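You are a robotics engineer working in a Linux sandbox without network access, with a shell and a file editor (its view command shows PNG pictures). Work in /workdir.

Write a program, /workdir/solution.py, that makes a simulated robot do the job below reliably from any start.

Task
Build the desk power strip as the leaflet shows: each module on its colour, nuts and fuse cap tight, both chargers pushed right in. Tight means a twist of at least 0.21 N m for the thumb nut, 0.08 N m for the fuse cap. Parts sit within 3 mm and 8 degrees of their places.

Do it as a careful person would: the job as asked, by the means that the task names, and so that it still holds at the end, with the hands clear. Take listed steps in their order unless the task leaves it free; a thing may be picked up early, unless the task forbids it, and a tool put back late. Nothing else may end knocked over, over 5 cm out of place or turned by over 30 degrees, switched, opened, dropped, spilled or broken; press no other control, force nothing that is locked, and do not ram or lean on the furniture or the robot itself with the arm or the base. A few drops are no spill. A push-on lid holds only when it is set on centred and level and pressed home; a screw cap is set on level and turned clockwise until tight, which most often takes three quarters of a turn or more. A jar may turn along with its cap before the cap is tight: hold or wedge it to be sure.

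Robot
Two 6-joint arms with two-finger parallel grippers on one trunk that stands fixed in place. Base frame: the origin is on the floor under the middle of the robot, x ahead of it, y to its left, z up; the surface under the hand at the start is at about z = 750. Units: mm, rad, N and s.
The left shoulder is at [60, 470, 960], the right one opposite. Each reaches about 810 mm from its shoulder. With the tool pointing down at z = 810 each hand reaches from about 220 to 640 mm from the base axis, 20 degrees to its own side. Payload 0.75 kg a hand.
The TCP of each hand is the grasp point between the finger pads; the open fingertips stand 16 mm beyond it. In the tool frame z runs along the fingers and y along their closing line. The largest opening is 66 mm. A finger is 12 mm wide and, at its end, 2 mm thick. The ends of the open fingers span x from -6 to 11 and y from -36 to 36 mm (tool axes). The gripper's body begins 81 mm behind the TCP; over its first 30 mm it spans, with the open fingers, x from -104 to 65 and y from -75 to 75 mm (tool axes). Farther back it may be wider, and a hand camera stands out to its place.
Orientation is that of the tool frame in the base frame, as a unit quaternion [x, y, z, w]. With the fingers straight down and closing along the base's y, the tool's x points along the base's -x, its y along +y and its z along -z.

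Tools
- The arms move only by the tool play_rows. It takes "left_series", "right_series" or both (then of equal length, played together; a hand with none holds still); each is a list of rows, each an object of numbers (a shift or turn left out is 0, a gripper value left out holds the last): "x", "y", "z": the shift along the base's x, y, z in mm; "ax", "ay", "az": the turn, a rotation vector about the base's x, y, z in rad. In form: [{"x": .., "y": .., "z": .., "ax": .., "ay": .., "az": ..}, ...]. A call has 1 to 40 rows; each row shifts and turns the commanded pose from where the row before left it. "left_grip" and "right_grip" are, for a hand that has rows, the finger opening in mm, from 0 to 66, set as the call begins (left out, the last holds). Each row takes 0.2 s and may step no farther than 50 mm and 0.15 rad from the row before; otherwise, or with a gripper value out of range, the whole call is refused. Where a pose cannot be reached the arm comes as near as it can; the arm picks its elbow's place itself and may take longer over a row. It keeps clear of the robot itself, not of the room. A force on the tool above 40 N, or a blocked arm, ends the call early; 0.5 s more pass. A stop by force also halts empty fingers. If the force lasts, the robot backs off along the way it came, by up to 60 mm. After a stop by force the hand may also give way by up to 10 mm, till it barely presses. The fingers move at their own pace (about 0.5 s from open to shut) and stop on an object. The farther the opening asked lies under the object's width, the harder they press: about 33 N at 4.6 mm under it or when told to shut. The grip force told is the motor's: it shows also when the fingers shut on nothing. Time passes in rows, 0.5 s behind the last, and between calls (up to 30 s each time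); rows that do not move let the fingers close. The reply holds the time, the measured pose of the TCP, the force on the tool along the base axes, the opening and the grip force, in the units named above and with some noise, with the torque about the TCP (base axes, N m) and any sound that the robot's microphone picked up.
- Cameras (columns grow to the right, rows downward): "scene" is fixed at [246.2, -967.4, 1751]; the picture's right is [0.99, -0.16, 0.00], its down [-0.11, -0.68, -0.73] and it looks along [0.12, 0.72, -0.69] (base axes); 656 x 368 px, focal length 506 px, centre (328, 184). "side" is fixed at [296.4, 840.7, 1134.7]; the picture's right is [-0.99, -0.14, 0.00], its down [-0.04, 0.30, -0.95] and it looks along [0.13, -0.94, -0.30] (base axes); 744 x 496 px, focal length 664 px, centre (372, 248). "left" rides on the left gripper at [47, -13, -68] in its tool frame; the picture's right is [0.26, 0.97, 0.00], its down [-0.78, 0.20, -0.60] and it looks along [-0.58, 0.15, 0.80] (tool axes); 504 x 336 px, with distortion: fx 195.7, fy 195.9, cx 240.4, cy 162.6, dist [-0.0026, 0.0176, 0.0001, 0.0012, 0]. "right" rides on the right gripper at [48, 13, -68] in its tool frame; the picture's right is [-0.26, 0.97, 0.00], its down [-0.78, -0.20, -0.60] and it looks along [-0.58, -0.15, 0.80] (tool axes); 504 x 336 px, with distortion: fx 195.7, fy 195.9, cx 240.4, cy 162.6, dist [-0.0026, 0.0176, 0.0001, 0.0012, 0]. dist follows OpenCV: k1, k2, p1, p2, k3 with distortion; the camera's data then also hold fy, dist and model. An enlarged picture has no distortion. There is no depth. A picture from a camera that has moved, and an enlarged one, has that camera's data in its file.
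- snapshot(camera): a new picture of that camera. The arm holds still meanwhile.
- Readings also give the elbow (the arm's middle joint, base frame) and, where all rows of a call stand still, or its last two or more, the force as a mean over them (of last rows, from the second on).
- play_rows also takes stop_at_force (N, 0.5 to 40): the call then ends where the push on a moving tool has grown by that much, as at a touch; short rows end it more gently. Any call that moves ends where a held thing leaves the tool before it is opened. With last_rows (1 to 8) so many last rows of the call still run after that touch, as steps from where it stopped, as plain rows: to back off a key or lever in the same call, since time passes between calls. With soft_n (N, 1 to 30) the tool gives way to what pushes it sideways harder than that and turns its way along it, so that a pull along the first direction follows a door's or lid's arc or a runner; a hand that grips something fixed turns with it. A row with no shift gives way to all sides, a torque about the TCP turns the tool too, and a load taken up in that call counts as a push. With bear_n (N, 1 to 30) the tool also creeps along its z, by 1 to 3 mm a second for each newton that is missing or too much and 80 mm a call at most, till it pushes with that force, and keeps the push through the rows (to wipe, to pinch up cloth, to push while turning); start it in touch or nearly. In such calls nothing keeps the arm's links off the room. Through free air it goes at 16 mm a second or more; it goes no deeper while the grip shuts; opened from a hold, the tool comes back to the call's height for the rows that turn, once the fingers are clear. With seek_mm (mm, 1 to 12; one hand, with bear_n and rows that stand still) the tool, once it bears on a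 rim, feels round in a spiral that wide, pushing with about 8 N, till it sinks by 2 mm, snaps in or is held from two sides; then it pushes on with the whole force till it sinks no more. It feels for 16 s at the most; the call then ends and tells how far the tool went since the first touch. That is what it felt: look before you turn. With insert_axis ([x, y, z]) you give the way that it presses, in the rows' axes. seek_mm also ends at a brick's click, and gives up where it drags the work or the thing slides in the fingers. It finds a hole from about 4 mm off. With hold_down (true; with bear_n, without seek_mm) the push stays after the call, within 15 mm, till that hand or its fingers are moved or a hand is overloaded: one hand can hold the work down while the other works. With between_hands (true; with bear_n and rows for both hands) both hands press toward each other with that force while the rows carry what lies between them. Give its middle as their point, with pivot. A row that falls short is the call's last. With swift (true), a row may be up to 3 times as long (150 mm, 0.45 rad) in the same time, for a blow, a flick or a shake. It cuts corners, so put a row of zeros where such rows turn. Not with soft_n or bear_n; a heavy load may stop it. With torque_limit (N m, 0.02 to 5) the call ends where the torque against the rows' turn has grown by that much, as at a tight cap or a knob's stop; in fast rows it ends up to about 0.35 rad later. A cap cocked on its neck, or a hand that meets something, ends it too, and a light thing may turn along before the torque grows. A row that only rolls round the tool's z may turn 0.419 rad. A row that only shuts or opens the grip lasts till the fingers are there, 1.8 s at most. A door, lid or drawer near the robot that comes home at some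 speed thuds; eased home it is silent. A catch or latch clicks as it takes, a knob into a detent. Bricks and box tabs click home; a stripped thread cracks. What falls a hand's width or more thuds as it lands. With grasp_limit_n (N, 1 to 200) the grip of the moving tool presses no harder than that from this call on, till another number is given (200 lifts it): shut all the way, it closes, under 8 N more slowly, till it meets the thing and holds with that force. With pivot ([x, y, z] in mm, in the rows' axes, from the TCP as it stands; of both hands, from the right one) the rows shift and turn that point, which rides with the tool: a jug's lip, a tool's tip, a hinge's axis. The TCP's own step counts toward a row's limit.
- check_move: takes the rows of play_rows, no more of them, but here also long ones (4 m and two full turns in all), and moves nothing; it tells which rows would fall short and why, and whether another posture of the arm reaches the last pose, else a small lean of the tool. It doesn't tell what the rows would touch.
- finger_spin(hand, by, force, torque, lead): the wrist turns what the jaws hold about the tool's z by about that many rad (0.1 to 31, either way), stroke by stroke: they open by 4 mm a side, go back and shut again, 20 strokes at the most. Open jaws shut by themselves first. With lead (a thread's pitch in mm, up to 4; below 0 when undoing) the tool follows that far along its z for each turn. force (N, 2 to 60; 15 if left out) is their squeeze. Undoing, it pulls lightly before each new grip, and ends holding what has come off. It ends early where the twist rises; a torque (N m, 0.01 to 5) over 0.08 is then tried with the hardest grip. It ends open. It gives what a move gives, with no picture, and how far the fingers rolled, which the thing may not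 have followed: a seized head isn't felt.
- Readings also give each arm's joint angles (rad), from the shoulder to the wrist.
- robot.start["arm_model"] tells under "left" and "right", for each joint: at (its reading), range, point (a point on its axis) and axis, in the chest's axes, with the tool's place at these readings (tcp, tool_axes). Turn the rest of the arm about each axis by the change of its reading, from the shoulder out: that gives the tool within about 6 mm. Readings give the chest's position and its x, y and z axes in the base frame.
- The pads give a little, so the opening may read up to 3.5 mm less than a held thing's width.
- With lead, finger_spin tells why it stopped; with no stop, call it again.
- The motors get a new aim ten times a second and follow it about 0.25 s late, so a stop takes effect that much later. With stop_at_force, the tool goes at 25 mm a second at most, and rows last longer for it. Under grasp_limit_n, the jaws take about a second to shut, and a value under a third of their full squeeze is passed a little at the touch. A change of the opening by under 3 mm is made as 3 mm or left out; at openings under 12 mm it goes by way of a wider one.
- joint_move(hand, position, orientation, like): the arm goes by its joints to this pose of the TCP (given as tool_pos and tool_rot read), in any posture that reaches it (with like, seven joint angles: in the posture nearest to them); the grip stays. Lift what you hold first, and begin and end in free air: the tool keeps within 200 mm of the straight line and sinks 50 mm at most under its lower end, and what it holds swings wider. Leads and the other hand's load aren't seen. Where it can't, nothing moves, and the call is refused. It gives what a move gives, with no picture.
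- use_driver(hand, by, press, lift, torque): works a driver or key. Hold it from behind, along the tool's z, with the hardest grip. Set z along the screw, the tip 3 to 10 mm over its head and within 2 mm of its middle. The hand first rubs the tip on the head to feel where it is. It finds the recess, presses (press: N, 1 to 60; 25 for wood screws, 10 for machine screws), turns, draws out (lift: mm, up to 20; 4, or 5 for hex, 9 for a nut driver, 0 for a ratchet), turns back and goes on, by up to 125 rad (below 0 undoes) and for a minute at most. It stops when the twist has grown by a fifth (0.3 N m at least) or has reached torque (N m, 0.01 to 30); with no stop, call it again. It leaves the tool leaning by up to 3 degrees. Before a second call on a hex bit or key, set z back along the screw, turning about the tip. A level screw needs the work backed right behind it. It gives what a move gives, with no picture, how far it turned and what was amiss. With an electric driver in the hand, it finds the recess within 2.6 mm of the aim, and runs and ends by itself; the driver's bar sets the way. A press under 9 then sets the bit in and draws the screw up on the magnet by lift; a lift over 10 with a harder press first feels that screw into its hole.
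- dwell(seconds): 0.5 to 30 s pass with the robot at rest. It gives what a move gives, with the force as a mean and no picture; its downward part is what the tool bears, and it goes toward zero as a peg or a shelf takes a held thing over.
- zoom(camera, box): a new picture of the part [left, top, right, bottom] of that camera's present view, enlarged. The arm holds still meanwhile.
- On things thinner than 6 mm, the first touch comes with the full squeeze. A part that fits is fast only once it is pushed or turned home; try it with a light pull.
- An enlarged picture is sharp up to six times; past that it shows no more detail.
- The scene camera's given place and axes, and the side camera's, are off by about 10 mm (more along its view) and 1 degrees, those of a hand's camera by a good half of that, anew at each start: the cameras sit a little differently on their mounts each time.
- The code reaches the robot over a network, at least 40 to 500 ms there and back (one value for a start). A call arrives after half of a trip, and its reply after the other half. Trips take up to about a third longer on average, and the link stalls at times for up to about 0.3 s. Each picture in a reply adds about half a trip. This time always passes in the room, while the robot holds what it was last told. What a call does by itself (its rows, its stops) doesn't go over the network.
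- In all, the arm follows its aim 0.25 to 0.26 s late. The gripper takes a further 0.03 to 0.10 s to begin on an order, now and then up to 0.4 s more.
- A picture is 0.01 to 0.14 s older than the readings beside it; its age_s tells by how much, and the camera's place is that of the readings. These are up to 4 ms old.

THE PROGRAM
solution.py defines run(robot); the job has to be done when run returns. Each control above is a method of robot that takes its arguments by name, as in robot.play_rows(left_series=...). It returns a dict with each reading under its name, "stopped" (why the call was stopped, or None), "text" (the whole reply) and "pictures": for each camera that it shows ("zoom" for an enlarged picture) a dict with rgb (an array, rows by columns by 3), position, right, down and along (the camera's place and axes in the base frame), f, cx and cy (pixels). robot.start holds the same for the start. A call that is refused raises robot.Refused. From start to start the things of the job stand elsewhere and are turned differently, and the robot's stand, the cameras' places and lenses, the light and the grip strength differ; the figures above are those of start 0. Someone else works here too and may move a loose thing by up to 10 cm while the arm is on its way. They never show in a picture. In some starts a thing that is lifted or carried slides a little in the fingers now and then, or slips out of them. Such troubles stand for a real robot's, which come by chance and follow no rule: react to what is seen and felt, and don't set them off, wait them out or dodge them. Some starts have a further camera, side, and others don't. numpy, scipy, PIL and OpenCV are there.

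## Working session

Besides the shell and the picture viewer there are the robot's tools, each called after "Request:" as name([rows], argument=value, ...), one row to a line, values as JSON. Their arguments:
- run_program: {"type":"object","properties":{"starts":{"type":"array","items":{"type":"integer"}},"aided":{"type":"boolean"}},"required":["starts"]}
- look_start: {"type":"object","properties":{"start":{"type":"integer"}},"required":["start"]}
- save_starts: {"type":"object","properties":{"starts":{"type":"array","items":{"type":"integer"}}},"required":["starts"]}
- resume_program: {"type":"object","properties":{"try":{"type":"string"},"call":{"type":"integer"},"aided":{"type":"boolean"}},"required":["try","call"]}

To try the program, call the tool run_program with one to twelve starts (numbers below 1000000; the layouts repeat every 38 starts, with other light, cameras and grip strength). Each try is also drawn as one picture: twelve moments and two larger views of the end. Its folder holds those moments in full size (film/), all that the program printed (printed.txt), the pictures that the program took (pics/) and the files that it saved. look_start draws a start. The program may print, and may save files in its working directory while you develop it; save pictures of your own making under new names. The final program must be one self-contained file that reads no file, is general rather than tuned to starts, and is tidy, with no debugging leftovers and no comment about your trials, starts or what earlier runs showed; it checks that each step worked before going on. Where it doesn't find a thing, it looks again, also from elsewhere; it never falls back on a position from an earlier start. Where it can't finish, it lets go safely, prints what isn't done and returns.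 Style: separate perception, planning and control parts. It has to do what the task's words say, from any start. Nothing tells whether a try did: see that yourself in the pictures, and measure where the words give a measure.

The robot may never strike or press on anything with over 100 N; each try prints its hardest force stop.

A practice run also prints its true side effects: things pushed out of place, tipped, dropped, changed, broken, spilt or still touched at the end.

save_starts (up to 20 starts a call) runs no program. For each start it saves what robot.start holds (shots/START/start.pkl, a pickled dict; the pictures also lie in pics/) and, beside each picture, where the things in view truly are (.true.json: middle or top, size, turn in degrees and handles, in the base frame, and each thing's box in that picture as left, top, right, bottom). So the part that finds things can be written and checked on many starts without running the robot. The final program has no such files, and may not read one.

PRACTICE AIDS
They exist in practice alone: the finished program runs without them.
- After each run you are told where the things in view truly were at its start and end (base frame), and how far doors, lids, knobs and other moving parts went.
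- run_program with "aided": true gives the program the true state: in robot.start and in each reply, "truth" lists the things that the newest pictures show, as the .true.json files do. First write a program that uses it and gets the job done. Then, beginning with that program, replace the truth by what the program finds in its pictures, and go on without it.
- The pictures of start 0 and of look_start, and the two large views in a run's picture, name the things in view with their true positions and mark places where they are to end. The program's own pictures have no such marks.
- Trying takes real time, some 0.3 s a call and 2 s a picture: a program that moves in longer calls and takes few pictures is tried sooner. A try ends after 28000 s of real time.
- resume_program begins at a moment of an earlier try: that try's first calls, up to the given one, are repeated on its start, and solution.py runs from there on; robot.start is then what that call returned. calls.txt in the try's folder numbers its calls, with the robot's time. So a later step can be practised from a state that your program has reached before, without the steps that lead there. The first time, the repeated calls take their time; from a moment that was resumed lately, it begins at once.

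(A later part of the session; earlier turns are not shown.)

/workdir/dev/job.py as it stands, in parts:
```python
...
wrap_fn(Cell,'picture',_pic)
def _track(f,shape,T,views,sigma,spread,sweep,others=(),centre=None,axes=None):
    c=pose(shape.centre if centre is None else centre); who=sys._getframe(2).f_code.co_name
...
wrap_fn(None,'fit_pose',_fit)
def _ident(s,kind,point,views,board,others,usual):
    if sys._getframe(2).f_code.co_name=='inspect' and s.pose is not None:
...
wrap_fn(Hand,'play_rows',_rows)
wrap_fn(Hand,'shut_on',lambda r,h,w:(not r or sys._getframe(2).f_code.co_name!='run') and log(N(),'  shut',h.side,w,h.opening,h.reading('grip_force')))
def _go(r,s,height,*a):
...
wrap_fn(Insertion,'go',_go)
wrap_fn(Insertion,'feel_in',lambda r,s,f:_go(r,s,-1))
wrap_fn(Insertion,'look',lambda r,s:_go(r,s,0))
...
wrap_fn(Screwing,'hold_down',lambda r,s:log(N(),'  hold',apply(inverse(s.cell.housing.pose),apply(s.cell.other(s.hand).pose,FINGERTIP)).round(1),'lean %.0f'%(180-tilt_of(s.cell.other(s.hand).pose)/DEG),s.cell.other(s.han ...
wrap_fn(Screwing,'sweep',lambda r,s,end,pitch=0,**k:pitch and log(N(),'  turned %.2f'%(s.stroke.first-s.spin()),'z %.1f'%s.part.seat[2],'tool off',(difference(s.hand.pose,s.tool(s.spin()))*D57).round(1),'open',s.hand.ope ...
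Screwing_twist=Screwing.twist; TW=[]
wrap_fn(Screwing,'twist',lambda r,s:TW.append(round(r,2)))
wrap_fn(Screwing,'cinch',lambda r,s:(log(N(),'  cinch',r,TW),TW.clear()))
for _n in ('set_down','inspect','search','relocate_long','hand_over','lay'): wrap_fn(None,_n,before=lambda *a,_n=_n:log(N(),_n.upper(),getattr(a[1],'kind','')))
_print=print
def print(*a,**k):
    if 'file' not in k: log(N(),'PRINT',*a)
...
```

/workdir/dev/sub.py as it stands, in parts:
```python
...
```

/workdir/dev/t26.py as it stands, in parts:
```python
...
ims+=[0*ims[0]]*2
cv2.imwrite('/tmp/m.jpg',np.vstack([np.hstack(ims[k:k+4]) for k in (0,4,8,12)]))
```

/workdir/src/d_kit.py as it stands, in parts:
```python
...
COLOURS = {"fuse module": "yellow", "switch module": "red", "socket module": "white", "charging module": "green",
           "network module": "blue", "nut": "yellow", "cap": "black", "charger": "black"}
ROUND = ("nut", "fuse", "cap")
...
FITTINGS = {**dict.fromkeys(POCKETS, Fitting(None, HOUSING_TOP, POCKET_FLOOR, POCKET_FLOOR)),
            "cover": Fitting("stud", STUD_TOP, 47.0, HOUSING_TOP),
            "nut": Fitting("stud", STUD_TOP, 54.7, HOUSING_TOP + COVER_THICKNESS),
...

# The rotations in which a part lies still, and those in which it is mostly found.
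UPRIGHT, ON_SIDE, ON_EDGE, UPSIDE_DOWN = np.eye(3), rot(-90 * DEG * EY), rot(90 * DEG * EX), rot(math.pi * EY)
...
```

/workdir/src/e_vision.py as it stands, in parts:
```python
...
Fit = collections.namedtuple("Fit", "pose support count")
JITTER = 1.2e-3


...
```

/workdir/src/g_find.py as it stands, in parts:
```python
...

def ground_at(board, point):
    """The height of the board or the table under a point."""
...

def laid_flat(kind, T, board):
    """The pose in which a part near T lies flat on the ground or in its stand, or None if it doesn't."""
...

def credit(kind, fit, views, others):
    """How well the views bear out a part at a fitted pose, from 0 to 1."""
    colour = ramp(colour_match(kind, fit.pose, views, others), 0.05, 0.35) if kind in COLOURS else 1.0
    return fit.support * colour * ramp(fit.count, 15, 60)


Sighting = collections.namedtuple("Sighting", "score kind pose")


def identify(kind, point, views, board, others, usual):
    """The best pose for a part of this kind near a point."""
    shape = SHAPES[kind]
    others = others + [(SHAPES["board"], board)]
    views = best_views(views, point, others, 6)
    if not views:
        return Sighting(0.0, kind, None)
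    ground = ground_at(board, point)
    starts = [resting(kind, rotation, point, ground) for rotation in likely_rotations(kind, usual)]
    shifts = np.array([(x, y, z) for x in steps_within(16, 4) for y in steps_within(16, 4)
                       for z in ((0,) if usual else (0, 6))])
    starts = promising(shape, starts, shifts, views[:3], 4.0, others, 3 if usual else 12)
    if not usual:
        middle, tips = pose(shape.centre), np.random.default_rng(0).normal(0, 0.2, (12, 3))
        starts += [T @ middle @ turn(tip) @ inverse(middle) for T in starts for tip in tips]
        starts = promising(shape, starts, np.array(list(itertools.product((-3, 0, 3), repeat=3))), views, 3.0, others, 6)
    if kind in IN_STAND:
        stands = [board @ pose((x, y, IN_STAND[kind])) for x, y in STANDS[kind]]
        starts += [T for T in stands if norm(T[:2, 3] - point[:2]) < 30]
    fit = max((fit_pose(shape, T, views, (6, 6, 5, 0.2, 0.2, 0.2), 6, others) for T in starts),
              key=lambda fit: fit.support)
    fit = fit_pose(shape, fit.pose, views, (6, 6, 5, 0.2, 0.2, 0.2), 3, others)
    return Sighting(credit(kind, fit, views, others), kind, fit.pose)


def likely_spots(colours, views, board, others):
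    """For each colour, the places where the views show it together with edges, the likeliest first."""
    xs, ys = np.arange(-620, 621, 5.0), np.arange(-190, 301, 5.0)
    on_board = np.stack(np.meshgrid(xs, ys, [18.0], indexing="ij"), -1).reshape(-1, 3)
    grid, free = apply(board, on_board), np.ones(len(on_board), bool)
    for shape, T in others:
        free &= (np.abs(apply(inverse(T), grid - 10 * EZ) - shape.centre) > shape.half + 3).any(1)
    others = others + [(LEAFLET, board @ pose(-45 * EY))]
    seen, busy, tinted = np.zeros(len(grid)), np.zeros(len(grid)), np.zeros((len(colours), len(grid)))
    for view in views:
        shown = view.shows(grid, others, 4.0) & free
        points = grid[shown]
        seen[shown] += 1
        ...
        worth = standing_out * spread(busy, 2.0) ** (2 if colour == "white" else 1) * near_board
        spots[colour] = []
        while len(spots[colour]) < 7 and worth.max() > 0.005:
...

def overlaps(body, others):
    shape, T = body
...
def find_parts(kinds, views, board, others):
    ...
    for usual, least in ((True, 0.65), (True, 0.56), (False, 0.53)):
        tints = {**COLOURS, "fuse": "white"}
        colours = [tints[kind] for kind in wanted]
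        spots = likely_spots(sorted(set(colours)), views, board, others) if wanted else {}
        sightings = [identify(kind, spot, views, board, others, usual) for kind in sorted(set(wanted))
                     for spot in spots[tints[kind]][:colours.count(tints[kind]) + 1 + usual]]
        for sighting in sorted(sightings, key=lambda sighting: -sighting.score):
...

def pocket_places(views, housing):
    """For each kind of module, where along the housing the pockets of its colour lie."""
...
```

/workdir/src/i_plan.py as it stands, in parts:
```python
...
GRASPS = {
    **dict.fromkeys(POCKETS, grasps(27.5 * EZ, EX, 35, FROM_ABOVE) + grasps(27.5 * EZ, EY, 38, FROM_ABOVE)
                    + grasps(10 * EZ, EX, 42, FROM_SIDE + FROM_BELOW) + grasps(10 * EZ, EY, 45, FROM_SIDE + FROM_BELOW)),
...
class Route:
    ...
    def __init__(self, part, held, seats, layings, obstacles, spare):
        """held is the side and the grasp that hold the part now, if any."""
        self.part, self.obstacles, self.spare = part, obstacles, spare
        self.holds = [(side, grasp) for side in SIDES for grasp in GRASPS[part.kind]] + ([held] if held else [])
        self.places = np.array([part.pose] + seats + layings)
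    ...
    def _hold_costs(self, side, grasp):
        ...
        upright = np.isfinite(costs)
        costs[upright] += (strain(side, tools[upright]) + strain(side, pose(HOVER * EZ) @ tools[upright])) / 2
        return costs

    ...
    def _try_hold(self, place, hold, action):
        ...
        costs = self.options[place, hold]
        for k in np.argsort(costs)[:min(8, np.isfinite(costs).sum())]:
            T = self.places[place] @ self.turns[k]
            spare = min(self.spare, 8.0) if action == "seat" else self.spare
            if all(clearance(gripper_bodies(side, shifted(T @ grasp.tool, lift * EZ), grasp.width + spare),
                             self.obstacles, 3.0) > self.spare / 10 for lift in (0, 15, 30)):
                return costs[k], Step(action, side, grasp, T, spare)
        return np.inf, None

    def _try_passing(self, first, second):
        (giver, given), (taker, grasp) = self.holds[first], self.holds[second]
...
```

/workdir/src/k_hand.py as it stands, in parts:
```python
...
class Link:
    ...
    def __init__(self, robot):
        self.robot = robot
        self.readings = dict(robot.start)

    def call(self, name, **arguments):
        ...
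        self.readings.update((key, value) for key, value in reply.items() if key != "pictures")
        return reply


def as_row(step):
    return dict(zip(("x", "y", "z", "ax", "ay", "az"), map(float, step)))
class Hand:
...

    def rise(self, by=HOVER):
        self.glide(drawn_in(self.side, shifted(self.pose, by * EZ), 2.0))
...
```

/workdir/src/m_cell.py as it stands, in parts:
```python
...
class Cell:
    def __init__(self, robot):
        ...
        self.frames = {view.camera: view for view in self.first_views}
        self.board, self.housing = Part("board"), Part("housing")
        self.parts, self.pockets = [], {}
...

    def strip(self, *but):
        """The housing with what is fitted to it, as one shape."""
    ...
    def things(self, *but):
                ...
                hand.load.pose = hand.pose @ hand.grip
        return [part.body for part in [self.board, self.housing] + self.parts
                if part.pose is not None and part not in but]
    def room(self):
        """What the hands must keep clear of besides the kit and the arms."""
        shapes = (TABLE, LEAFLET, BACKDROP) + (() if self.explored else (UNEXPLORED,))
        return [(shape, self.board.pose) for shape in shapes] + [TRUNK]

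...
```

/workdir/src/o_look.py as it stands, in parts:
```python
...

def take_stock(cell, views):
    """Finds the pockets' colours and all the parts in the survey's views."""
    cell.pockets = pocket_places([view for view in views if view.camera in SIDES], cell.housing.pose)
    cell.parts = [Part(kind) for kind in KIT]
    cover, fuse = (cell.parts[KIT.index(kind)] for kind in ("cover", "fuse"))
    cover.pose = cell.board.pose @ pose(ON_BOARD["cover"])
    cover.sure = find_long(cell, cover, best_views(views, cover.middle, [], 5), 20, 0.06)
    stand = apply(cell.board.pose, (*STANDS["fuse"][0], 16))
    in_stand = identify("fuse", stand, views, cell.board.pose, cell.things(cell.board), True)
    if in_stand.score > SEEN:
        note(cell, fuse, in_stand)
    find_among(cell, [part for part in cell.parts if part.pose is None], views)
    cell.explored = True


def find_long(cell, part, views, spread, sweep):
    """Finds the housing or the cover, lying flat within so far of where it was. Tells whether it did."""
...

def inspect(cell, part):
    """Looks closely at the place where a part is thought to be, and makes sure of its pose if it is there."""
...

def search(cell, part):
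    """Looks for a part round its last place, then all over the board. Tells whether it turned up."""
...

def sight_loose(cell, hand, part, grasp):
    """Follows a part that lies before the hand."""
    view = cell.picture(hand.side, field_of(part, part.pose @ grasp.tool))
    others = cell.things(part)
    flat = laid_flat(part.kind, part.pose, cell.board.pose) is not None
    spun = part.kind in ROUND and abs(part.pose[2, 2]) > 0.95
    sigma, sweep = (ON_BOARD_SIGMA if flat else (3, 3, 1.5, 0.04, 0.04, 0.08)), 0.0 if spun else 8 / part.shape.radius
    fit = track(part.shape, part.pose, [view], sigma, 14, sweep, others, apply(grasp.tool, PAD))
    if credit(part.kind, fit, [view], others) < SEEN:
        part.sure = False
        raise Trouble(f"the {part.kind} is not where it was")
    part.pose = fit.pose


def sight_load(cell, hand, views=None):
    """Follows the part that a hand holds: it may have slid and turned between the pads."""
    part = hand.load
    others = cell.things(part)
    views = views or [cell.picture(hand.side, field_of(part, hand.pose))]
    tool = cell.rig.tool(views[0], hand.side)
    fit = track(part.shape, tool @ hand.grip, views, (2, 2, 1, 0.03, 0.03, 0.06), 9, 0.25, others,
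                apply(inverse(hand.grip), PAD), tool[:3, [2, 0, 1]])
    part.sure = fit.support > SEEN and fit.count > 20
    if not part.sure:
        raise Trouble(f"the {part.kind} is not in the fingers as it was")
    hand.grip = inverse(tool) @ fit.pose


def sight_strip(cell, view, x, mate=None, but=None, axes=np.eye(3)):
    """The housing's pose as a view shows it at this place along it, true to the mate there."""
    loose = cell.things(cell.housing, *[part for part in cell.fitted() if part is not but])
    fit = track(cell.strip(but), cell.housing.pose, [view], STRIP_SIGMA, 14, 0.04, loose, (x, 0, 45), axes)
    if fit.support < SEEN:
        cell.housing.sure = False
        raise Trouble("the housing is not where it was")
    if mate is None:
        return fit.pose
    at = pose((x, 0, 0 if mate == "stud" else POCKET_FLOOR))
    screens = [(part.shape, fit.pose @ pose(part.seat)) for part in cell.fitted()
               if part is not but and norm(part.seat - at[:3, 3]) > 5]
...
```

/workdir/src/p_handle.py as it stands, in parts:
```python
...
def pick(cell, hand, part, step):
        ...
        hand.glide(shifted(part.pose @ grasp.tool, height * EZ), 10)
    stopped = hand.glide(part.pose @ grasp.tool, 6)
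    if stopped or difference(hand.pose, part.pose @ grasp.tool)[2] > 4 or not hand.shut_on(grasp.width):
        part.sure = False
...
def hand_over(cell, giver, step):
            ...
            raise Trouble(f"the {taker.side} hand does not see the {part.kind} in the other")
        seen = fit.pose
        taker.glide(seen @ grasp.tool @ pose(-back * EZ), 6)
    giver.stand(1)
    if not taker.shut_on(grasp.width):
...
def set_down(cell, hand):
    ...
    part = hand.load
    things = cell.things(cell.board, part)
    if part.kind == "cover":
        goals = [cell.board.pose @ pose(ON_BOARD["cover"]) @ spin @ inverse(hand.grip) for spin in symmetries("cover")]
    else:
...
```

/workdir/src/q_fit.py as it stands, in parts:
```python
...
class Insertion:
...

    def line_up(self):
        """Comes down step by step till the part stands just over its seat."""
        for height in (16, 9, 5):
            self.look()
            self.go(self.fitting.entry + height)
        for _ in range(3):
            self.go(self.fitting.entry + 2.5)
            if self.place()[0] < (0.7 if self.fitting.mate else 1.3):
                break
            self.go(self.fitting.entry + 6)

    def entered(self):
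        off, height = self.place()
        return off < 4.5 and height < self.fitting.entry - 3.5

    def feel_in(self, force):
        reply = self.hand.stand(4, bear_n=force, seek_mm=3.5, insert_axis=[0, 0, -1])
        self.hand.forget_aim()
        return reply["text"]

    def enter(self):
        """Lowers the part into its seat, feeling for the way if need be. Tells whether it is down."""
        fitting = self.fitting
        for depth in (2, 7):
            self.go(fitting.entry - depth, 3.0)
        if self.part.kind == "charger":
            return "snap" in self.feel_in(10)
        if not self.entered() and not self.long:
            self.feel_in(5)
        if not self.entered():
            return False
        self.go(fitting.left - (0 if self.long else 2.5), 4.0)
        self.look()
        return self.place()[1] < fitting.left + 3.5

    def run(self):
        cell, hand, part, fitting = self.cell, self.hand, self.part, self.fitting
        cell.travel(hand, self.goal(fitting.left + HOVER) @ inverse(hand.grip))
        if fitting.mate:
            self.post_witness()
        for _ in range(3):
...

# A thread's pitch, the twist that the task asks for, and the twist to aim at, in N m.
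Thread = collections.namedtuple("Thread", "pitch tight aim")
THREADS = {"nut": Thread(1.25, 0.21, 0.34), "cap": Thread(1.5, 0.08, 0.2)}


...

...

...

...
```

```bash
cd /workdir
python3 - <<'EOF'
exec(open('/workdir/dev/sub.py').read())
# ---------- kit
sub('d_kit.py','"cover": Fitting("stud", STUD_TOP, 47.0, HOUSING_TOP)','"cover": Fitting("stud", STUD_TOP, 48.0, HOUSING_TOP)')
sub('d_kit.py','"nut": "yellow", "cap": "black", "charger": "black"}','"nut": "yellow", "fuse": "white", "cap": "black", "charger": "black"}')
# ---------- find
sub('g_find.py','''def ground_at(board, point):''','''def banding(T, views, others):
    """How much the metal ends of a fuse at this pose differ from its body in the views."""
    contrasts = []
    for view in views:
        toward = 3.0 * unit(apply(inverse(T), view.eye) * (1, 1, 0))
        for end, body in ((3, 9), (29, 23)):
            points = apply(T, [about_z(a) @ toward + z * EZ for z in (end, body) for a in (-0.6, 0, 0.6)])
            if view.shows(points, others).all():
                metal, white = view.look_up(view.smooth, view.project(points)).reshape(2, 3, 3)
                contrasts.append(np.abs(metal - white).mean() / (white.mean() + 8))
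    return np.mean(contrasts) if contrasts else 0.2


def ground_at(board, point):''')
sub('g_find.py','''def laid_flat(kind, T, board):''','''def unspun(kind, T, before):
    """The same pose, a round part being spun about its axis as it was before."""
    return pose(T[:3, 3], turn_onto(before[:3, 2], T[:3, 2]) @ before[:3, :3]) if kind in ROUND else T


def stands(kind, board):
    return [board @ pose((x, y, IN_STAND[kind])) for x, y in STANDS.get(kind, ())]


def laid_flat(kind, T, board):''')
subdef('g_find.py','def credit(','def likely_spots','''def credit(kind, fit, views, others):
    """How well the views bear out a part at a fitted pose, from 0 to 1."""
    colour = ramp(colour_match(kind, fit.pose, views, others), 0.05, 0.35) if kind in COLOURS else 1.0
    bands = ramp(banding(fit.pose, views, others), 0.06, 0.16) if kind == "fuse" else 1.0
    return fit.support * colour * bands * ramp(fit.count, 15, 60)


Sighting = collections.namedtuple("Sighting", "score kind pose")
LOOSE_SIGMA, SNUG_SIGMA = (6, 6, 5, 0.2, 0.2, 0.2), (0.5, 0.5, 0.5, 0.02, 0.02, 0.02)


def fuse_in_stand(T, views, others):
    """The sighting of a fuse in the stand at T; others are the bodies around it, but for the board."""
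    fit = fit_pose(SHAPES["stood fuse"], T, views, (3, 3, 1, 0.01, 0.01, 0.01), 7, others, jitter=FAR_JITTER)
    others = others + [(SHAPES["board"], fit.pose @ pose((*-np.array(STANDS["fuse"][0]), 0)))]
    alone = fit_pose(SHAPES["fuse"], fit.pose, views, SNUG_SIGMA, 3, others, jitter=FAR_JITTER)
    return Sighting(credit("fuse", alone, views, others), "fuse", fit.pose)


def rough_poses(kind, point, grounds, views, others, usual):
    """A few poses near a point, on one of these grounds, from which to fit a part."""
    shape = SHAPES[kind]
    starts = [resting(kind, rotation, point, ground) for ground in grounds for rotation in likely_rotations(kind, usual)]
    shifts = np.array([(x, y, z) for x in steps_within(16, 4) for y in steps_within(16, 4)
                       for z in ((0,) if usual else (0, 6))])
    starts = promising(shape, starts, shifts, views[:3], 4.0, others, 3 if usual else 12)
    if usual:
        return starts
    tips = np.random.default_rng(0).normal(0, 0.2, (12, 3))
    starts += [swung(T, apply(T, shape.centre), tip) for T in starts for tip in tips]
    return promising(shape, starts, np.array(list(itertools.product((-3, 0, 3), repeat=3))), views, 3.0, others, 6)


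def identify(kind, point, views, board, others, usual, seats=()):
    """The best pose for a part of this kind near a point, where it may also be in a stand or in one of the seats."""
    shape, around_it = SHAPES[kind], others + [(SHAPES["board"], board)]
    views = best_views(views, point, around_it, 6)
    if not views:
        return Sighting(0.0, kind, None)
    starts = [T for T in stands(kind, board) + list(seats) if norm(T[:2, 3] - point[:2]) < 30]
    if kind == "fuse" and starts and starts[0][2, 3] < BOARD_Z + 1:
        stood = fuse_in_stand(starts.pop(0), views, others)
        if stood.score > 0.5:
            return stood._replace(score=max(stood.score, 0.7))
    grounds = {top_at(point + by, others, board) for by in np.vstack([np.zeros(3), around(0, 12.0)])}
    starts += rough_poses(kind, point, {ground_at(board, point)} if usual and len(grounds) > 2 else grounds,
                          views, around_it, usual)
    fits = [fit_pose(shape, T, views, LOOSE_SIGMA, 6, around_it, jitter=FAR_JITTER) for T in starts]
    fits = [fit for fit in fits if (shape.skin @ fit.pose[2, :3]).min() + fit.pose[2, 3] > TABLE_Z - 4] or fits
    fit = fit_pose(shape, best_fit(fits).pose, views, LOOSE_SIGMA, 3, around_it, jitter=FAR_JITTER)
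    return Sighting(credit(kind, fit, views, around_it), kind, fit.pose)


''')
sub('g_find.py','''    grounds = {top_at(point + by, others, board) for by in np.vstack([np.zeros(3), around(0, 12.0)])}
    starts += rough_poses(kind, point, {ground_at(board, point)} if usual and len(grounds) > 2 else grounds,
                          views, around_it, usual)
''','''    beneath = [point] if usual else np.vstack([point, around(point, 14.0)])
    grounds = {ground_at(board, point)} | {top_at(spot, others, board) for spot in beneath}
    starts += rough_poses(kind, point, sorted(grounds), views, around_it, usual)
''')
sub('g_find.py','''    others = others + [(LEAFLET, board @ pose(-45 * EY))]
''','')
sub('g_find.py','''        tints = {**COLOURS, "fuse": "white"}
        colours = [tints[kind] for kind in wanted]''','''        colours = [COLOURS[kind] for kind in wanted]''')
sub('g_find.py','spots[tints[kind]][:colours.count(tints[kind]) + 1 + usual]]','spots[COLOURS[kind]][:colours.count(COLOURS[kind]) + 1 + usual]]')
sub('g_find.py','''def pocket_places(''','''def find_leaflet(views, board, others):
    """The pose of the leaflet behind the board, or None if the views don't show it."""
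    shape, guess = SHAPES["leaflet"], board @ pose((-50, 225, TABLE_Z - BOARD_Z))
    views = sorted(views, key=lambda view: -len(visible_edges(view, shape, guess)[0]))[:5]
    fit = track(shape, guess, views, (8, 8, 1, 0.003, 0.003, 0.03), 70, 0.22, others, (0, 40, 70), jitter=FAR_JITTER)
    return fit.pose if fit.support > 0.53 else None


def pocket_places(''')
sub('e_vision.py','JITTER = 1.2e-3\n','JITTER, FAR_JITTER = 1.2e-3, 4e-3\n')
# ---------- cell
sub('m_cell.py','self.board, self.housing = Part("board"), Part("housing")','self.board, self.housing, self.leaflet = Part("board"), Part("housing"), Part("leaflet")')
sub('m_cell.py','for part in [self.board, self.housing] + self.parts','for part in [self.board, self.housing, self.leaflet] + self.parts')
sub('m_cell.py','''        shapes = (TABLE, LEAFLET, BACKDROP) + (() if self.explored else (UNEXPLORED,))
''','''        shapes = [TABLE, BACKDROP] + [LEAFLET] * (self.leaflet.pose is None) + [UNEXPLORED] * (not self.explored)
''')
sub('m_cell.py','''    def strip(self, *but):''','''    def seat_poses(self, kind):
        """The poses in which the hands leave a part of this kind in its free seats."""
        return [self.housing.pose @ pose((x, 0, FITTINGS[kind].left)) for x in self.free_seats(kind)]

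    def settle(self, part, x):
        """Notes that a part has gone into its seat at this place along the housing."""
        fitting = FITTINGS[part.kind]
        part.seat, part.sure = np.array([x, 0, fitting.left if part.kind in THREADS else fitting.rest]), True
        self.move_housing(self.housing.pose)

    def strip(self, *but):''')
sub('d_kit.py','''# The rotations in which a part lies still''','''# A thread's pitch, the twist that the task asks for, and the twist to aim at, in N m.
Thread = collections.namedtuple("Thread", "pitch tight aim")
THREADS = {"nut": Thread(1.25, 0.21, 0.38), "cap": Thread(1.5, 0.08, 0.2)}

# The rotations in which a part lies still''')
sub('q_fit.py','''# A thread's pitch, the twist that the task asks for, and the twist to aim at, in N m.
Thread = collections.namedtuple("Thread", "pitch tight aim")
THREADS = {"nut": Thread(1.25, 0.21, 0.34), "cap": Thread(1.5, 0.08, 0.2)}


''','')
# ---------- plan
sub('i_plan.py','grasps(27.5 * EZ, EX, 35, FROM_ABOVE) + grasps(27.5 * EZ, EY, 38, FROM_ABOVE)','grasps(29 * EZ, EX, 35, FROM_ABOVE) + grasps(29 * EZ, EY, 38, FROM_ABOVE)')
sub('i_plan.py','''        """held is the side and the grasp that hold the part now, if any."""
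        self.part, self.obstacles, self.spare = part, obstacles, spare
''','''        """held is the side and the grasp that hold the part now, if any; that hold needs no margins."""
        self.part, self.obstacles, self.spare, self.held = part, obstacles, spare, held and held[1]
''')
sub('i_plan.py','''        costs[upright] += (strain(side, tools[upright]) + strain(side, pose(HOVER * EZ) @ tools[upright])) / 2
''','''        for lift in (0, HOVER):
            costs[upright] += strain(side, pose(lift * EZ) @ tools[upright], -3 if grasp is self.held else 3) / 2
''')
sub('i_plan.py','''        for k in np.argsort(costs)[:min(8, np.isfinite(costs).sum())]:
            T = self.places[place] @ self.turns[k]
            spare = min(self.spare, 8.0) if action == "seat" else self.spare
            if all(clearance(gripper_bodies(side, shifted(T @ grasp.tool, lift * EZ), grasp.width + spare),
                             self.obstacles, 3.0) > self.spare / 10 for lift in (0, 15, 30)):
''','''        spare = min(self.spare, 8.0) if action == "seat" else self.spare
        lowest, room = (3.5, -0.5) if grasp is self.held else (0, self.spare / 10)
        for k in np.argsort(costs)[:min(8, np.isfinite(costs).sum())]:
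            T = self.places[place] @ self.turns[k]
            if all(clearance(gripper_bodies(side, shifted(T @ grasp.tool, lift * EZ), grasp.width + spare),
                             self.obstacles, 3.0) > room for lift in (lowest, 15, 30)):
''')
# ---------- hand
sub('k_hand.py','''        self.readings = dict(robot.start)
''','''        self.readings, self.heard = dict(robot.start), ""
''')
sub('k_hand.py','''        return reply


def as_row''','''        self.heard += reply["text"].partition("heard:")[2].partition("\\n")[0]
        return reply


def as_row''')
sub('k_hand.py','''    def rise(self, by=HOVER):''','''    def arrive(self, goal, within):
        """Glides to the goal, and once more if the tool comes to rest too far from it."""
        for _ in range(3):
            stopped = self.glide(goal, 6)
            if stopped or norm(difference(goal, self.pose)[:3]) < within:
                break
        return stopped

    def rise(self, by=HOVER):''')
# ---------- look
subdef('o_look.py','def take_stock(','def find_long','''def take_stock(cell, views):
    """Finds the leaflet, the pockets' colours and all the parts in the survey's views."""
    leaflet = find_leaflet(views, cell.board.pose, [cell.housing.body])
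    cell.leaflet.pose = None if leaflet is None else leaflet @ pose(-5 * EY)
    cell.pockets = pocket_places([view for view in views if view.camera in SIDES], cell.housing.pose)
    cell.parts = [Part(kind) for kind in KIT]
    cover, fuse = (cell.parts[KIT.index(kind)] for kind in ("cover", "fuse"))
    cover.pose = cell.board.pose @ pose(ON_BOARD["cover"])
    cover.sure = find_long(cell, cover, best_views(views, cover.middle, [], 5), 20, 0.06)
    fuse.pose = stands("fuse", cell.board.pose)[0]
    fuse.sure = fuse_in_stand(fuse.pose, best_views(views, fuse.middle, [], 4), cell.things(cell.board, fuse)).score > SEEN
    find_among(cell, [part for part in cell.parts if part.pose is None], views)
    cell.explored = True


''')
subdef('o_look.py','def inspect(','def search','''def seat_taken(cell, kind, T):
    """The place along the housing of the free seat in which a part at this pose has come to rest, if any."""
    fitting, in_housing = FITTINGS[kind], inverse(cell.housing.pose) @ T @ symmetries(kind, 30)
    for x, S in itertools.product(cell.free_seats(kind), in_housing):
        highest = fitting.left if kind in THREADS else fitting.rest
        if norm(S[:2, 3] - (x, 0)) < 4 and norm(rotvec(S)) < 0.28 and fitting.rest - 4 < S[2, 3] < highest + 3:
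            return x
    return None


def inspect(cell, part):
    """Looks closely at the place where a part is thought to be, and makes sure of its pose if it is there."""
    others, board = cell.things(cell.board, part), cell.board.pose
    point = np.r_[part.middle[:2], min(part.middle[2], top_at(part.middle, others, board) + 16)]
    views = two_glances(cell, point, 62, part)
    sighting = identify(part.kind, point, views, board, others, True, cell.seat_poses(part.kind))
    if sighting.score < 0.7:
        sighting = max(sighting, identify(part.kind, point, views, board, others, False), key=lambda s: s.score)
    if sighting.score < 0.53:
        return
    x = seat_taken(cell, part.kind, sighting.pose)
    if x is not None:
        return cell.settle(part, x)
    if overlaps((part.shape, sighting.pose), others):
        return
    note(cell, part, sighting)
    if part.kind == "cap":
        ends = [unit(sign * part.pose[:3, 2] + 0.9 * EZ) for sign in (-1, 1) if sign * part.pose[2, 2] > -0.7]
        views = [glance(cell, part.middle, [end], 35, part) for end in ends]
        T = cap_right_way(part.pose, views, others)
        if T is None:
            raise Trouble("the cap's open end is not to be made out")
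        part.pose = trued("cap", T)
    part.sure = True


''')
subdef('o_look.py','def sight_loose(','def sight_strip','''def sight_loose(cell, hand, part, grasp):
    """Follows a part that lies before the hand."""
    view = cell.picture(hand.side, field_of(part, part.pose @ grasp.tool))
    others, board = cell.things(part), cell.board.pose
    if part.kind == "fuse" and norm(part.middle - apply(stands("fuse", board)[0], part.shape.centre)) < 7:
        upright = pose(part.middle - part.shape.centre, board[:3, :3])
        score, _, T = fuse_in_stand(upright, [view], cell.things(part, cell.board))
        T = T @ pose(part.shape.centre) @ inverse(upright @ pose(part.shape.centre)) @ part.pose
        T = shifted(part.pose, apply(T, part.shape.centre) - part.middle)
    else:
        flat = laid_flat(part.kind, part.pose, board) is not None
        sigma = ON_BOARD_SIGMA if flat else (3, 3, 1.5, 0.04, 0.04, 0.08)
        sweep = 0.0 if part.kind in ROUND and abs(part.pose[2, 2]) > 0.95 else 8 / part.shape.radius
        fit = track(part.shape, part.pose, [view], sigma, 14, sweep, others, apply(grasp.tool, PAD))
        score, T = credit(part.kind, fit, [view], others), unspun(part.kind, fit.pose, part.pose)
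    if score < SEEN:
        part.sure = False
        raise Trouble(f"the {part.kind} is not where it was")
    part.pose = T


def sight_load(cell, hand, views=None):
    """Follows the part that a hand holds, as far as it shows: it may have slid and turned between the pads."""
    part = hand.load
    others, margin = cell.things(part), min(1.5, hand.width / 25)
    views = views or [cell.picture(hand.side, field_of(part, hand.pose))]
    tool = cell.rig.tool(views[0], hand.side)
    before = tool @ hand.grip
    if sum(len(visible_edges(view, part.shape, before, others, margin)[0]) for view in views) < 25:
        return
    fit = track(part.shape, before, views, (2, 2, 1, 0.03, 0.03, 0.06), 9, 0.25, others,
                apply(inverse(hand.grip), PAD), tool[:3, [2, 0, 1]], margin=margin)
    part.sure = fit.support > SEEN
    if not part.sure:
        raise Trouble(f"the {part.kind} is not in the fingers as it was")
    hand.grip = inverse(tool) @ unspun(part.kind, fit.pose, before)


''')
sub('o_look.py','''        T = T @ pose(part.shape.centre) @ inverse(upright @ pose(part.shape.centre)) @ part.pose
        T = shifted(part.pose, apply(T, part.shape.centre) - part.middle)
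''','''        T = shifted(part.pose, apply(T, part.shape.centre) - part.middle)
''')
# ---------- handle
sub('p_handle.py','''    stopped = hand.glide(part.pose @ grasp.tool, 6)
''','''    stopped = hand.arrive(part.pose @ grasp.tool, 2.8)
''')
sub('p_handle.py','''        seen = fit.pose
        taker.glide(seen @ grasp.tool @ pose(-back * EZ), 6)
''','''        seen = unspun(part.kind, fit.pose, seen)
        taker.arrive(seen @ grasp.tool @ pose(-back * EZ), 2.5 + back)
''')
sub('p_handle.py','''    things = cell.things(cell.board, part)
    if part.kind == "cover":''','''    things = cell.things(cell.board, part)
    cell.park(cell.other(hand))
    if part.kind == "cover":''')
# ---------- fit
subdef('q_fit.py','    def line_up(self):','class Screwing','''    def line_up(self):
        """Comes down step by step till the part stands just over its seat."""
        for height in self.fitting.entry + np.array([16, 9, 4]):
            self.look()
            if self.place()[1] > height + 2.5:
                self.go(height)

    def entered(self):
        off, height = self.place()
        return off < 4.5 and height < self.fitting.entry - 3.5

    def feel_in(self, force):
        self.hand.stand(4, bear_n=force, seek_mm=3.5, insert_axis=[0, 0, -1])
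        self.hand.forget_aim()

    def plug_in(self):
        """Pushes a charger in, ever harder, till it snaps home."""
        for force in (9, 15, 22):
            self.feel_in(force)
            if "snap" in self.cell.link.heard or not self.entered():
                break
        if self.entered():
            self.hand.stand(6, bear_n=force + 3, insert_axis=[0, 0, -1])
            self.hand.forget_aim()
        return "snap" in self.cell.link.heard

    def enter(self):
        """Lowers the part into its seat, feeling for the way if need be. Tells whether it is down."""
        fitting, self.cell.link.heard = self.fitting, ""
        for depth in (2, 8):
            self.go(fitting.entry - depth, 3.0)
        if self.part.kind == "charger":
            return self.plug_in()
        if not self.entered() and not self.long:
            self.feel_in(5)
        if not self.entered():
            return False
        self.go(fitting.left - (0 if self.long else 2.5), 4.0)
        self.look()
        if self.place()[1] > fitting.left + 3.5 and not self.long:
            self.feel_in(5)
        return self.place()[1] < fitting.left + 3.5

    def sits_right(self):
        """Looks from where the hand is, and if need be from elsewhere, whether the part is in its seat."""
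        cell, point, radius = self.cell, self.mouth(self.near), 110 if self.long else 55
        for attempt in range(3):
            view = (glance(cell, point, [direction(attempt * math.pi + 1.2, 55 * DEG)], radius, self.part) if attempt
                    else cell.picture(self.hand.side, around(point, radius)))
            off = sight_fitted(cell, view, self.part)
            if off is not None and abs(off[2]) < 3:
                return True
        return False

    def run(self):
        cell, hand, part, fitting = self.cell, self.hand, self.part, self.fitting
        cell.travel(hand, self.goal(fitting.left + HOVER) @ inverse(hand.grip))
        if fitting.mate:
            self.post_witness()
        for _ in range(3):
            self.line_up()
            if self.enter():
                break
            hand.rise(fitting.entry + 24 - self.place()[1])
        else:
            raise Trouble(f"the {part.kind} does not go into its seat")
        let_go(hand, self.spare)
        cell.settle(part, self.x)
        if not self.sits_right():
            part.seat, part.sure = None, False
            raise Trouble(f"the {part.kind} does not sit right")


''')
subdef('q_fit.py','    def cinch(self):',None,'''    def cinch(self):
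        """Turns on in small steps and notes the twist after each, till the part is tight or runs freely."""
        while self.spin() > self.stroke.last + 0.1 and not self.is_tight():
            self.sweep(self.spin() - 0.13, self.thread.pitch)
            self.twists.append(self.twist())
            if len(self.twists) > 4 and max(self.twists[-4:]) < 0.55 * self.thread.tight + 0.02:
                self.twists = None
                return

    def is_tight(self):
        """Tight is a steady twist at the aim, or one well over the task's at which the pads keep slipping."""
        twists, (_, tight, aim) = self.twists or [0.0], self.thread
        return (min(twists[-2:]) > aim and len(twists) > 1 or twists[-1] > aim + 0.25
                or len(twists) > 20 and np.percentile(twists[-16:], 80) > tight + 0.07)

    def turn_once(self):
        """One stroke from the grip to the release: a quick one, or a careful one once the part has come snug."""
        hand = self.hand
        hand.arrive(self.tool(self.stroke.first), 2.5)
        if not hand.shut_on(self.grasp.width):
            raise Trouble(f"the fingers missed the {self.part.kind}")
        if self.twists is not None:
            self.cinch()
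        elif self.sweep(self.stroke.last, self.thread.pitch, torque_limit=0.1) or self.twist() > 0.75 * self.thread.aim:
            self.twists = []
        turned = self.stroke.first - self.spin()
        hand.follow([hand.joints], touching=True)
        hand.set_opening(self.grasp.width + STROKE_SPARE)
        return max(turned, 1.0)

    def run(self):
        cell, hand, part, stroke = self.cell, self.hand, self.part, self.stroke
        self.hold_down()
        hand.set_opening(self.grasp.width + STROKE_SPARE)
        cell.travel(hand, drawn_in(hand.side, shifted(self.tool(stroke.first), HOVER * EZ), 2.0))
        self.look()
        hand.glide(shifted(self.tool(stroke.first), 12 * EZ), 10)
        turned = looked = self.turn_once()
        while not self.is_tight():
            if turned > 14 * math.tau:
                raise Trouble(f"the {part.kind} does not come tight")
            self.sweep(stroke.first)
            if turned > looked + 14:
                self.look()
                looked = turned
            turned += self.turn_once()
        hand.rise()
        self.look()
        cell.other(hand).rise()
        if part.seat[2] > FITTINGS[part.kind].rest + 2.8:
            raise Trouble(f"the {part.kind} is stuck short of its seat")
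        part.seat[2], part.tight = FITTINGS[part.kind].rest, True
''')
sub('q_fit.py','''        self.axis = part.pose

    def tool''','''        self.axis, self.twists = part.pose, None

    def tool''')
sub('z_run.py','''    seats = [cell.housing.pose @ pose((x, 0, FITTINGS[part.kind].left)) for x in cell.free_seats(part.kind)]
''','')
sub('z_run.py','Route(part, held, seats, laying_places','Route(part, held, cell.seat_poses(part.kind), laying_places')
sub('z_run.py','''        if not cell.holder(part):
            locate(cell, part)
        steps = plan_for(cell, part, spare)
''','''        steps = part.sure and plan_for(cell, part, spare)
''')
sub('z_run.py','''    part, step = next_move(cell, [part for part in parts if cell.holder(part)] or parts)
''','''    parts = [part for part in parts if cell.holder(part)] or parts
    if not parts[0].sure:
        return locate(cell, parts[0])
    part, step = next_move(cell, parts)
''')
sub('z_run.py','moves > 40 + 10 * len(kinds)','moves > 50 + 12 * len(kinds)')
EOF
python3 - <<'EOF'
s=open('/workdir/dev/job.py').read()
s=s.replace("def _track(f,shape,T,views,sigma,spread,sweep,others=(),centre=None,axes=None):","def _track(f,shape,T,views,sigma,spread,sweep,others=(),centre=None,axes=None,**k):")
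s=s.replace("def _ident(s,kind,point,views,board,others,usual):","def _ident(s,kind,point,views,board,others,usual,seats=()):")
s=s.replace("lambda r,s,end,pitch=0,**k:pitch and log","lambda r,s,end,pitch=0,**k:k and log")
s=s.replace("""wrap_fn(Screwing,'twist',lambda r,s:TW.append(round(r,2)))
wrap_fn(Screwing,'cinch',lambda r,s:(log(N(),'  cinch',r,TW),TW.clear()))""","""wrap_fn(Screwing,'twist',lambda r,s:TW.append(round(r,2)))
wrap_fn(Screwing,'cinch',lambda r,s:log(N(),'  cinch',s.is_tight(),TW,s.hand.opening,s.hand.reading('grip_force')),lambda s:TW.clear())
wrap_fn(None,'fuse_in_stand',lambda r,T,views,o:log(N(),'  stood %.2f'%r.score,difference(r.pose,T)[:3].round(1)))
wrap_fn(None,'banding',lambda r,*a:sys._getframe(3).f_code.co_name!='identify' and log(N(),'  banding %.2f'%r))
wrap_fn(None,'find_leaflet',lambda r,*a:log('leaflet',r is not None))""")
s=s.replace("log(N(),'  shut',h.side,w,h.opening,h.reading('grip_force'))","log(N(),'  shut',h.side,w,h.opening,h.reading('grip_force'))").replace("sys._getframe(2).f_code.co_name!='run')","sys._getframe(2).f_code.co_name!='turn_once')")
s=s.replace("wrap_fn(Insertion,'feel_in'","wrap_fn(Insertion,'plug_in',lambda r,s:(_go(r,s,-2),log(N(),'  plugged',r)))\nwrap_fn(Insertion,'feel_in'")
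s=s.replace("wrap_fn(Hand,'shut_on'","wrap_fn(Hand,'arrive',lambda r,h,g,w:sys._getframe(2).f_code.co_name!='turn_once' and w<5 and log(N(),'  arrive',(difference(h.pose,g)*D57).round(1)))\nwrap_fn(Hand,'shut_on'")
open('/workdir/dev/job.py','w').write(s)
EOF
cat > dev/t22.py <<'EOF'
exec(open('/workdir/dev/lib.py').read())
KINDS={'cover frame':'cover','thumb nut':'nut','phone charger':'charger','fuse cap':'cap'}
_f=fuse_in_stand
def fuse_in_stand(*a):
    r=_f(*a); print('stood %.2f'%r.score,end=' '); return r
for i in map(int,sys.argv[1:]):
    cell,views,_=load(glob.glob(f'/workdir/runs/0[12][68]_start{i}/survey.pkl')[0])
    for v in views: cell.rig.place(v)
    cell.housing.seat=cell.board.seat=None; cell.leaflet=Part('leaflet')
    t=time.time(); take_stock(cell,views); t=time.time()-t
    th=things(i); h=[t for t in th if t['name']=='strip housing'][0]; D=cell.housing.pose@inverse(flat_pose(*h['centre'][:2],756,yaw_of(cell.housing.pose))@pose((3.5,0,0)))
    out=[]
    for p in cell.parts:
        if p.pose is None: out.append(p.kind+' MISSING'); continue
        c=[norm(apply(D,t['centre'])-p.middle) for t in th if KINDS.get(t['name'],t['name'])==p.kind]
        e=min(c) if c else -1
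        if e>5 or not p.sure and p.kind!='cap': out.append('%s e%.0f %s'%(p.kind,e,p.sure))
    print(i,'%.0fs'%t,cell.pockets==POCKETS,out,flush=True)
EOF
export OMP_NUM_THREADS=1; python3 dev/t22.py 5 12 16 37 1 2 3 > /tmp/a.txt 2>&1 & python3 dev/t22.py 17 19 20 27 29 31 36 > /tmp/b.txt 2>&1; wait; cat /tmp/a.txt /tmp/b.txt
```

```text
stood 0.36 5 23s True ['socket module e280 False', 'charging module e0 False', 'fuse e1 False', 'charger e4 False']
stood 0.64 12 13s True ['network module e3 False']
stood 0.22 16 40s True ['socket module e325 False', 'socket module MISSING', 'fuse e1 False', 'charger e4 False']
stood 0.68 37 14s True ['charger e5 False', 'charger e15 False']
stood 0.33 1 32s True ['socket module MISSING', 'socket module MISSING', 'nut e2 False', 'fuse e0 False', 'charger e6 False']
stood 0.55 2 32s True ['socket module e3 False', 'socket module e273 False', 'cap e85 False', 'charger e8 False', 'charger e98 False']
stood 0.66 3 22s True ['socket module e4 False', 'socket module e3 False', 'network module e3 False', 'nut e3 False', 'charger e5 False', 'charger e7 True']
stood 0.68 17 30s True ['socket module e334 False', 'charger e2 False']
stood 0.00 19 22s True ['fuse e-1 False', 'charger e9 False']
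stood 0.65 20 29s True ['switch module e4 False', 'socket module e251 False', 'socket module e213 False', 'network module e5 False', 'cap e8 False', 'charger e6 False', 'charger e11 False']
stood 0.69 27 29s True ['socket module e240 False', 'socket module MISSING', 'charger e4 False']
stood 0.73 29 26s True ['socket module e205 False']
stood 0.67 31 25s True ['socket module e3 False', 'charger e3 False']
stood 0.16 36 29s True ['socket module e280 False', 'socket module e306 False', 'fuse e1 False']
```

```bash
cd /workdir; cat > dev/t28.py <<'EOF'
exec(open('/workdir/dev/lib.py').read())
_i=identify
def identify(kind,point,views,board,others,usual,seats=()):
    r=_i(kind,point,views,board,others,usual,seats)
    if kind==K: print(usual,apply(inverse(board),point).round(0),'%.2f'%r.score,r.pose is not None and apply(inverse(board),apply(r.pose,SHAPES[kind].centre)).round(0))
    return r
K='socket module'
for i in map(int,sys.argv[1:]):
    cell,views,_=load(glob.glob(f'/workdir/runs/0[12][68]_start{i}/survey.pkl')[0])
    for v in views: cell.rig.place(v)
    cell.housing.seat=cell.board.seat=None; cell.leaflet=Part('leaflet')
    print([apply(inverse(cell.board.pose),t['centre']).round(0) for t in things(i) if t['name']==K])
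    take_stock(cell,views)
EOF
export OMP_NUM_THREADS=1; python3 dev/t28.py 16 > /tmp/a.txt 2>&1 & python3 dev/t28.py 29 > /tmp/b.txt 2>&1; wait; cat /tmp/a.txt /tmp/b.txt
```

```text
[array([-359.,   87.,   17.]), array([ -40., -114.,   17.])]
True [ 80. 200.  18.] 0.42 [ 67. 181.  16.]
True [ 45. 200.  18.] 0.48 [ 28. 190.  14.]
True [-35. 205.  18.] 0.38 [-26. 189.  17.]
True [125. 195.  18.] 0.47 [115. 186.  10.]
True [ 80. 200.  18.] 0.42 [ 67. 181.  16.]
True [ 45. 200.  18.] 0.48 [ 28. 190.  14.]
True [-35. 205.  18.] 0.38 [-26. 189.  17.]
True [125. 195.  18.] 0.47 [115. 186.  10.]
False [ 80. 200.  18.] 0.61 [ 70. 236.  17.]
False [ 45. 200.  18.] 0.53 [ 39. 192.  20.]
False [-35. 205.  18.] 0.44 [-46. 192.  18.]
[array([-371.,  186.,   16.]), array([-137.,  -79.,   17.])]
True [-130.  -80.   18.] 0.76 [-139.  -87.   19.]
True [-155.  190.   18.] 0.39 [-157.  178.   13.]
True [-125.  190.   18.] 0.38 [-138.  192.    2.]
True [-160.  -80.   18.] 0.73 [-138.  -87.   19.]
True [-155.  190.   18.] 0.39 [-157.  178.   13.]
True [-125.  190.   18.] 0.38 [-138.  192.    2.]
True [-95. 195.  18.] 0.31 [-83. 179.  15.]
False [-155.  190.   18.] 0.53 [-169.  175.   21.]
False [-125.  190.   18.] 0.47 [-108.  173.   22.]
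```

```bash
cd /workdir; python3 - <<'EOF'
exec(open('/workdir/dev/sub.py').read())
sub('g_find.py','''        shown = view.shows(grid, others, 4.0) & free
''','''        beyond = grid + (grid - view.eye) * 16 / (view.eye[2] - grid[:, 2:])
        shown = view.shows(beyond, others, 4.0) & free
''')
EOF
export OMP_NUM_THREADS=1; python3 dev/t22.py 5 12 16 37 1 2 3 > /tmp/a.txt 2>&1 & python3 dev/t22.py 17 19 20 27 29 31 36 > /tmp/b.txt 2>&1; wait; cat /tmp/a.txt /tmp/b.txt
```

```text
stood 0.36 5 24s True ['socket module e237 False', 'charging module e0 False', 'fuse e1 False', 'charger e4 False']
stood 0.64 12 14s True ['network module e3 False']
stood 0.22 16 35s True ['socket module MISSING', 'fuse e1 False', 'charger e4 False']
stood 0.68 37 14s True ['charger e5 False', 'charger e15 False']
stood 0.33 1 27s True ['socket module MISSING', 'nut e2 False', 'fuse e0 False', 'charger e6 False']
stood 0.55 2 32s True ['socket module e3 False', 'socket module MISSING', 'cap e85 False', 'charger e8 False', 'charger e98 False']
stood 0.66 3 21s True ['socket module e4 False', 'socket module e3 False', 'network module e3 False', 'nut e3 False', 'charger e5 False', 'charger e7 True']
stood 0.68 17 32s True ['socket module e412 False', 'charger e2 False']
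stood 0.00 19 34s True ['socket module MISSING', 'fuse e-1 False', 'charger e11 False']
stood 0.65 20 29s True ['switch module e4 False', 'socket module e213 False', 'socket module e221 False', 'network module e5 False', 'cap e8 False', 'charger e13 False', 'charger e6 False']
stood 0.69 27 29s True ['socket module e240 False', 'socket module e321 False', 'charger e4 False']
stood 0.73 29 24s True ['socket module MISSING']
stood 0.67 31 24s True ['socket module e3 False', 'charger e3 False']
stood 0.16 36 29s True ['socket module e297 False', 'socket module e309 False', 'fuse e1 False']
```

```bash
cd /workdir; cat > dev/t28.py <<'EOF'
exec(open('/workdir/dev/lib.py').read())
src=open('/workdir/src/g_find.py').read(); src=src[src.index('def likely_spots'):src.index('def overlaps')].replace("        spots[colour] = []","        spots[colour] = []; W[colour]=worth.reshape(len(xs),len(ys)).copy(); W['row']=spread(row,1.5).reshape(len(xs),len(ys)); W['busy']=spread(busy,2.0).reshape(len(xs),len(ys)); W['seen']=seen.reshape(len(xs),len(ys))")
W={}; exec(src); rows=[]
for i in map(int,sys.argv[1:]):
    cell,views,_=load(glob.glob(f'/workdir/runs/0[12][68]_start{i}/survey.pkl')[0])
    for v in views: cell.rig.place(v)
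    B=cell.board.pose; Lf=find_leaflet(views,B,[])
    likely_spots(['white'],views,B,[cell.housing.body,(SHAPES['cover'],B@pose((0,130,0))),(SHAPES['leaflet'],Lf@pose(-5*EY))])
    ims=[]
    for k,s in (('white',0.06),('row',1),('busy',0.6),('seen',20)):
        im=cv2.cvtColor(np.clip(W[k].T[::-1]/s*255,0,255).astype(np.uint8),cv2.COLOR_GRAY2BGR); im=cv2.resize(im,None,fx=1.6,fy=1.6)
        for t in things(i):
            if t['name']=='socket module': p=apply(inverse(B),t['centre']); cv2.circle(im,(int((p[0]+620)/5*1.6),int((300-p[1])/5*1.6)),12,(0,0,255))
        ims.append(im)
    rows.append(np.hstack(ims))
cv2.imwrite('/tmp/m.jpg',np.vstack(rows))
EOF
export OMP_NUM_THREADS=1; python3 dev/t28.py 16 29 20 27 5
```

```text
(no output)
```

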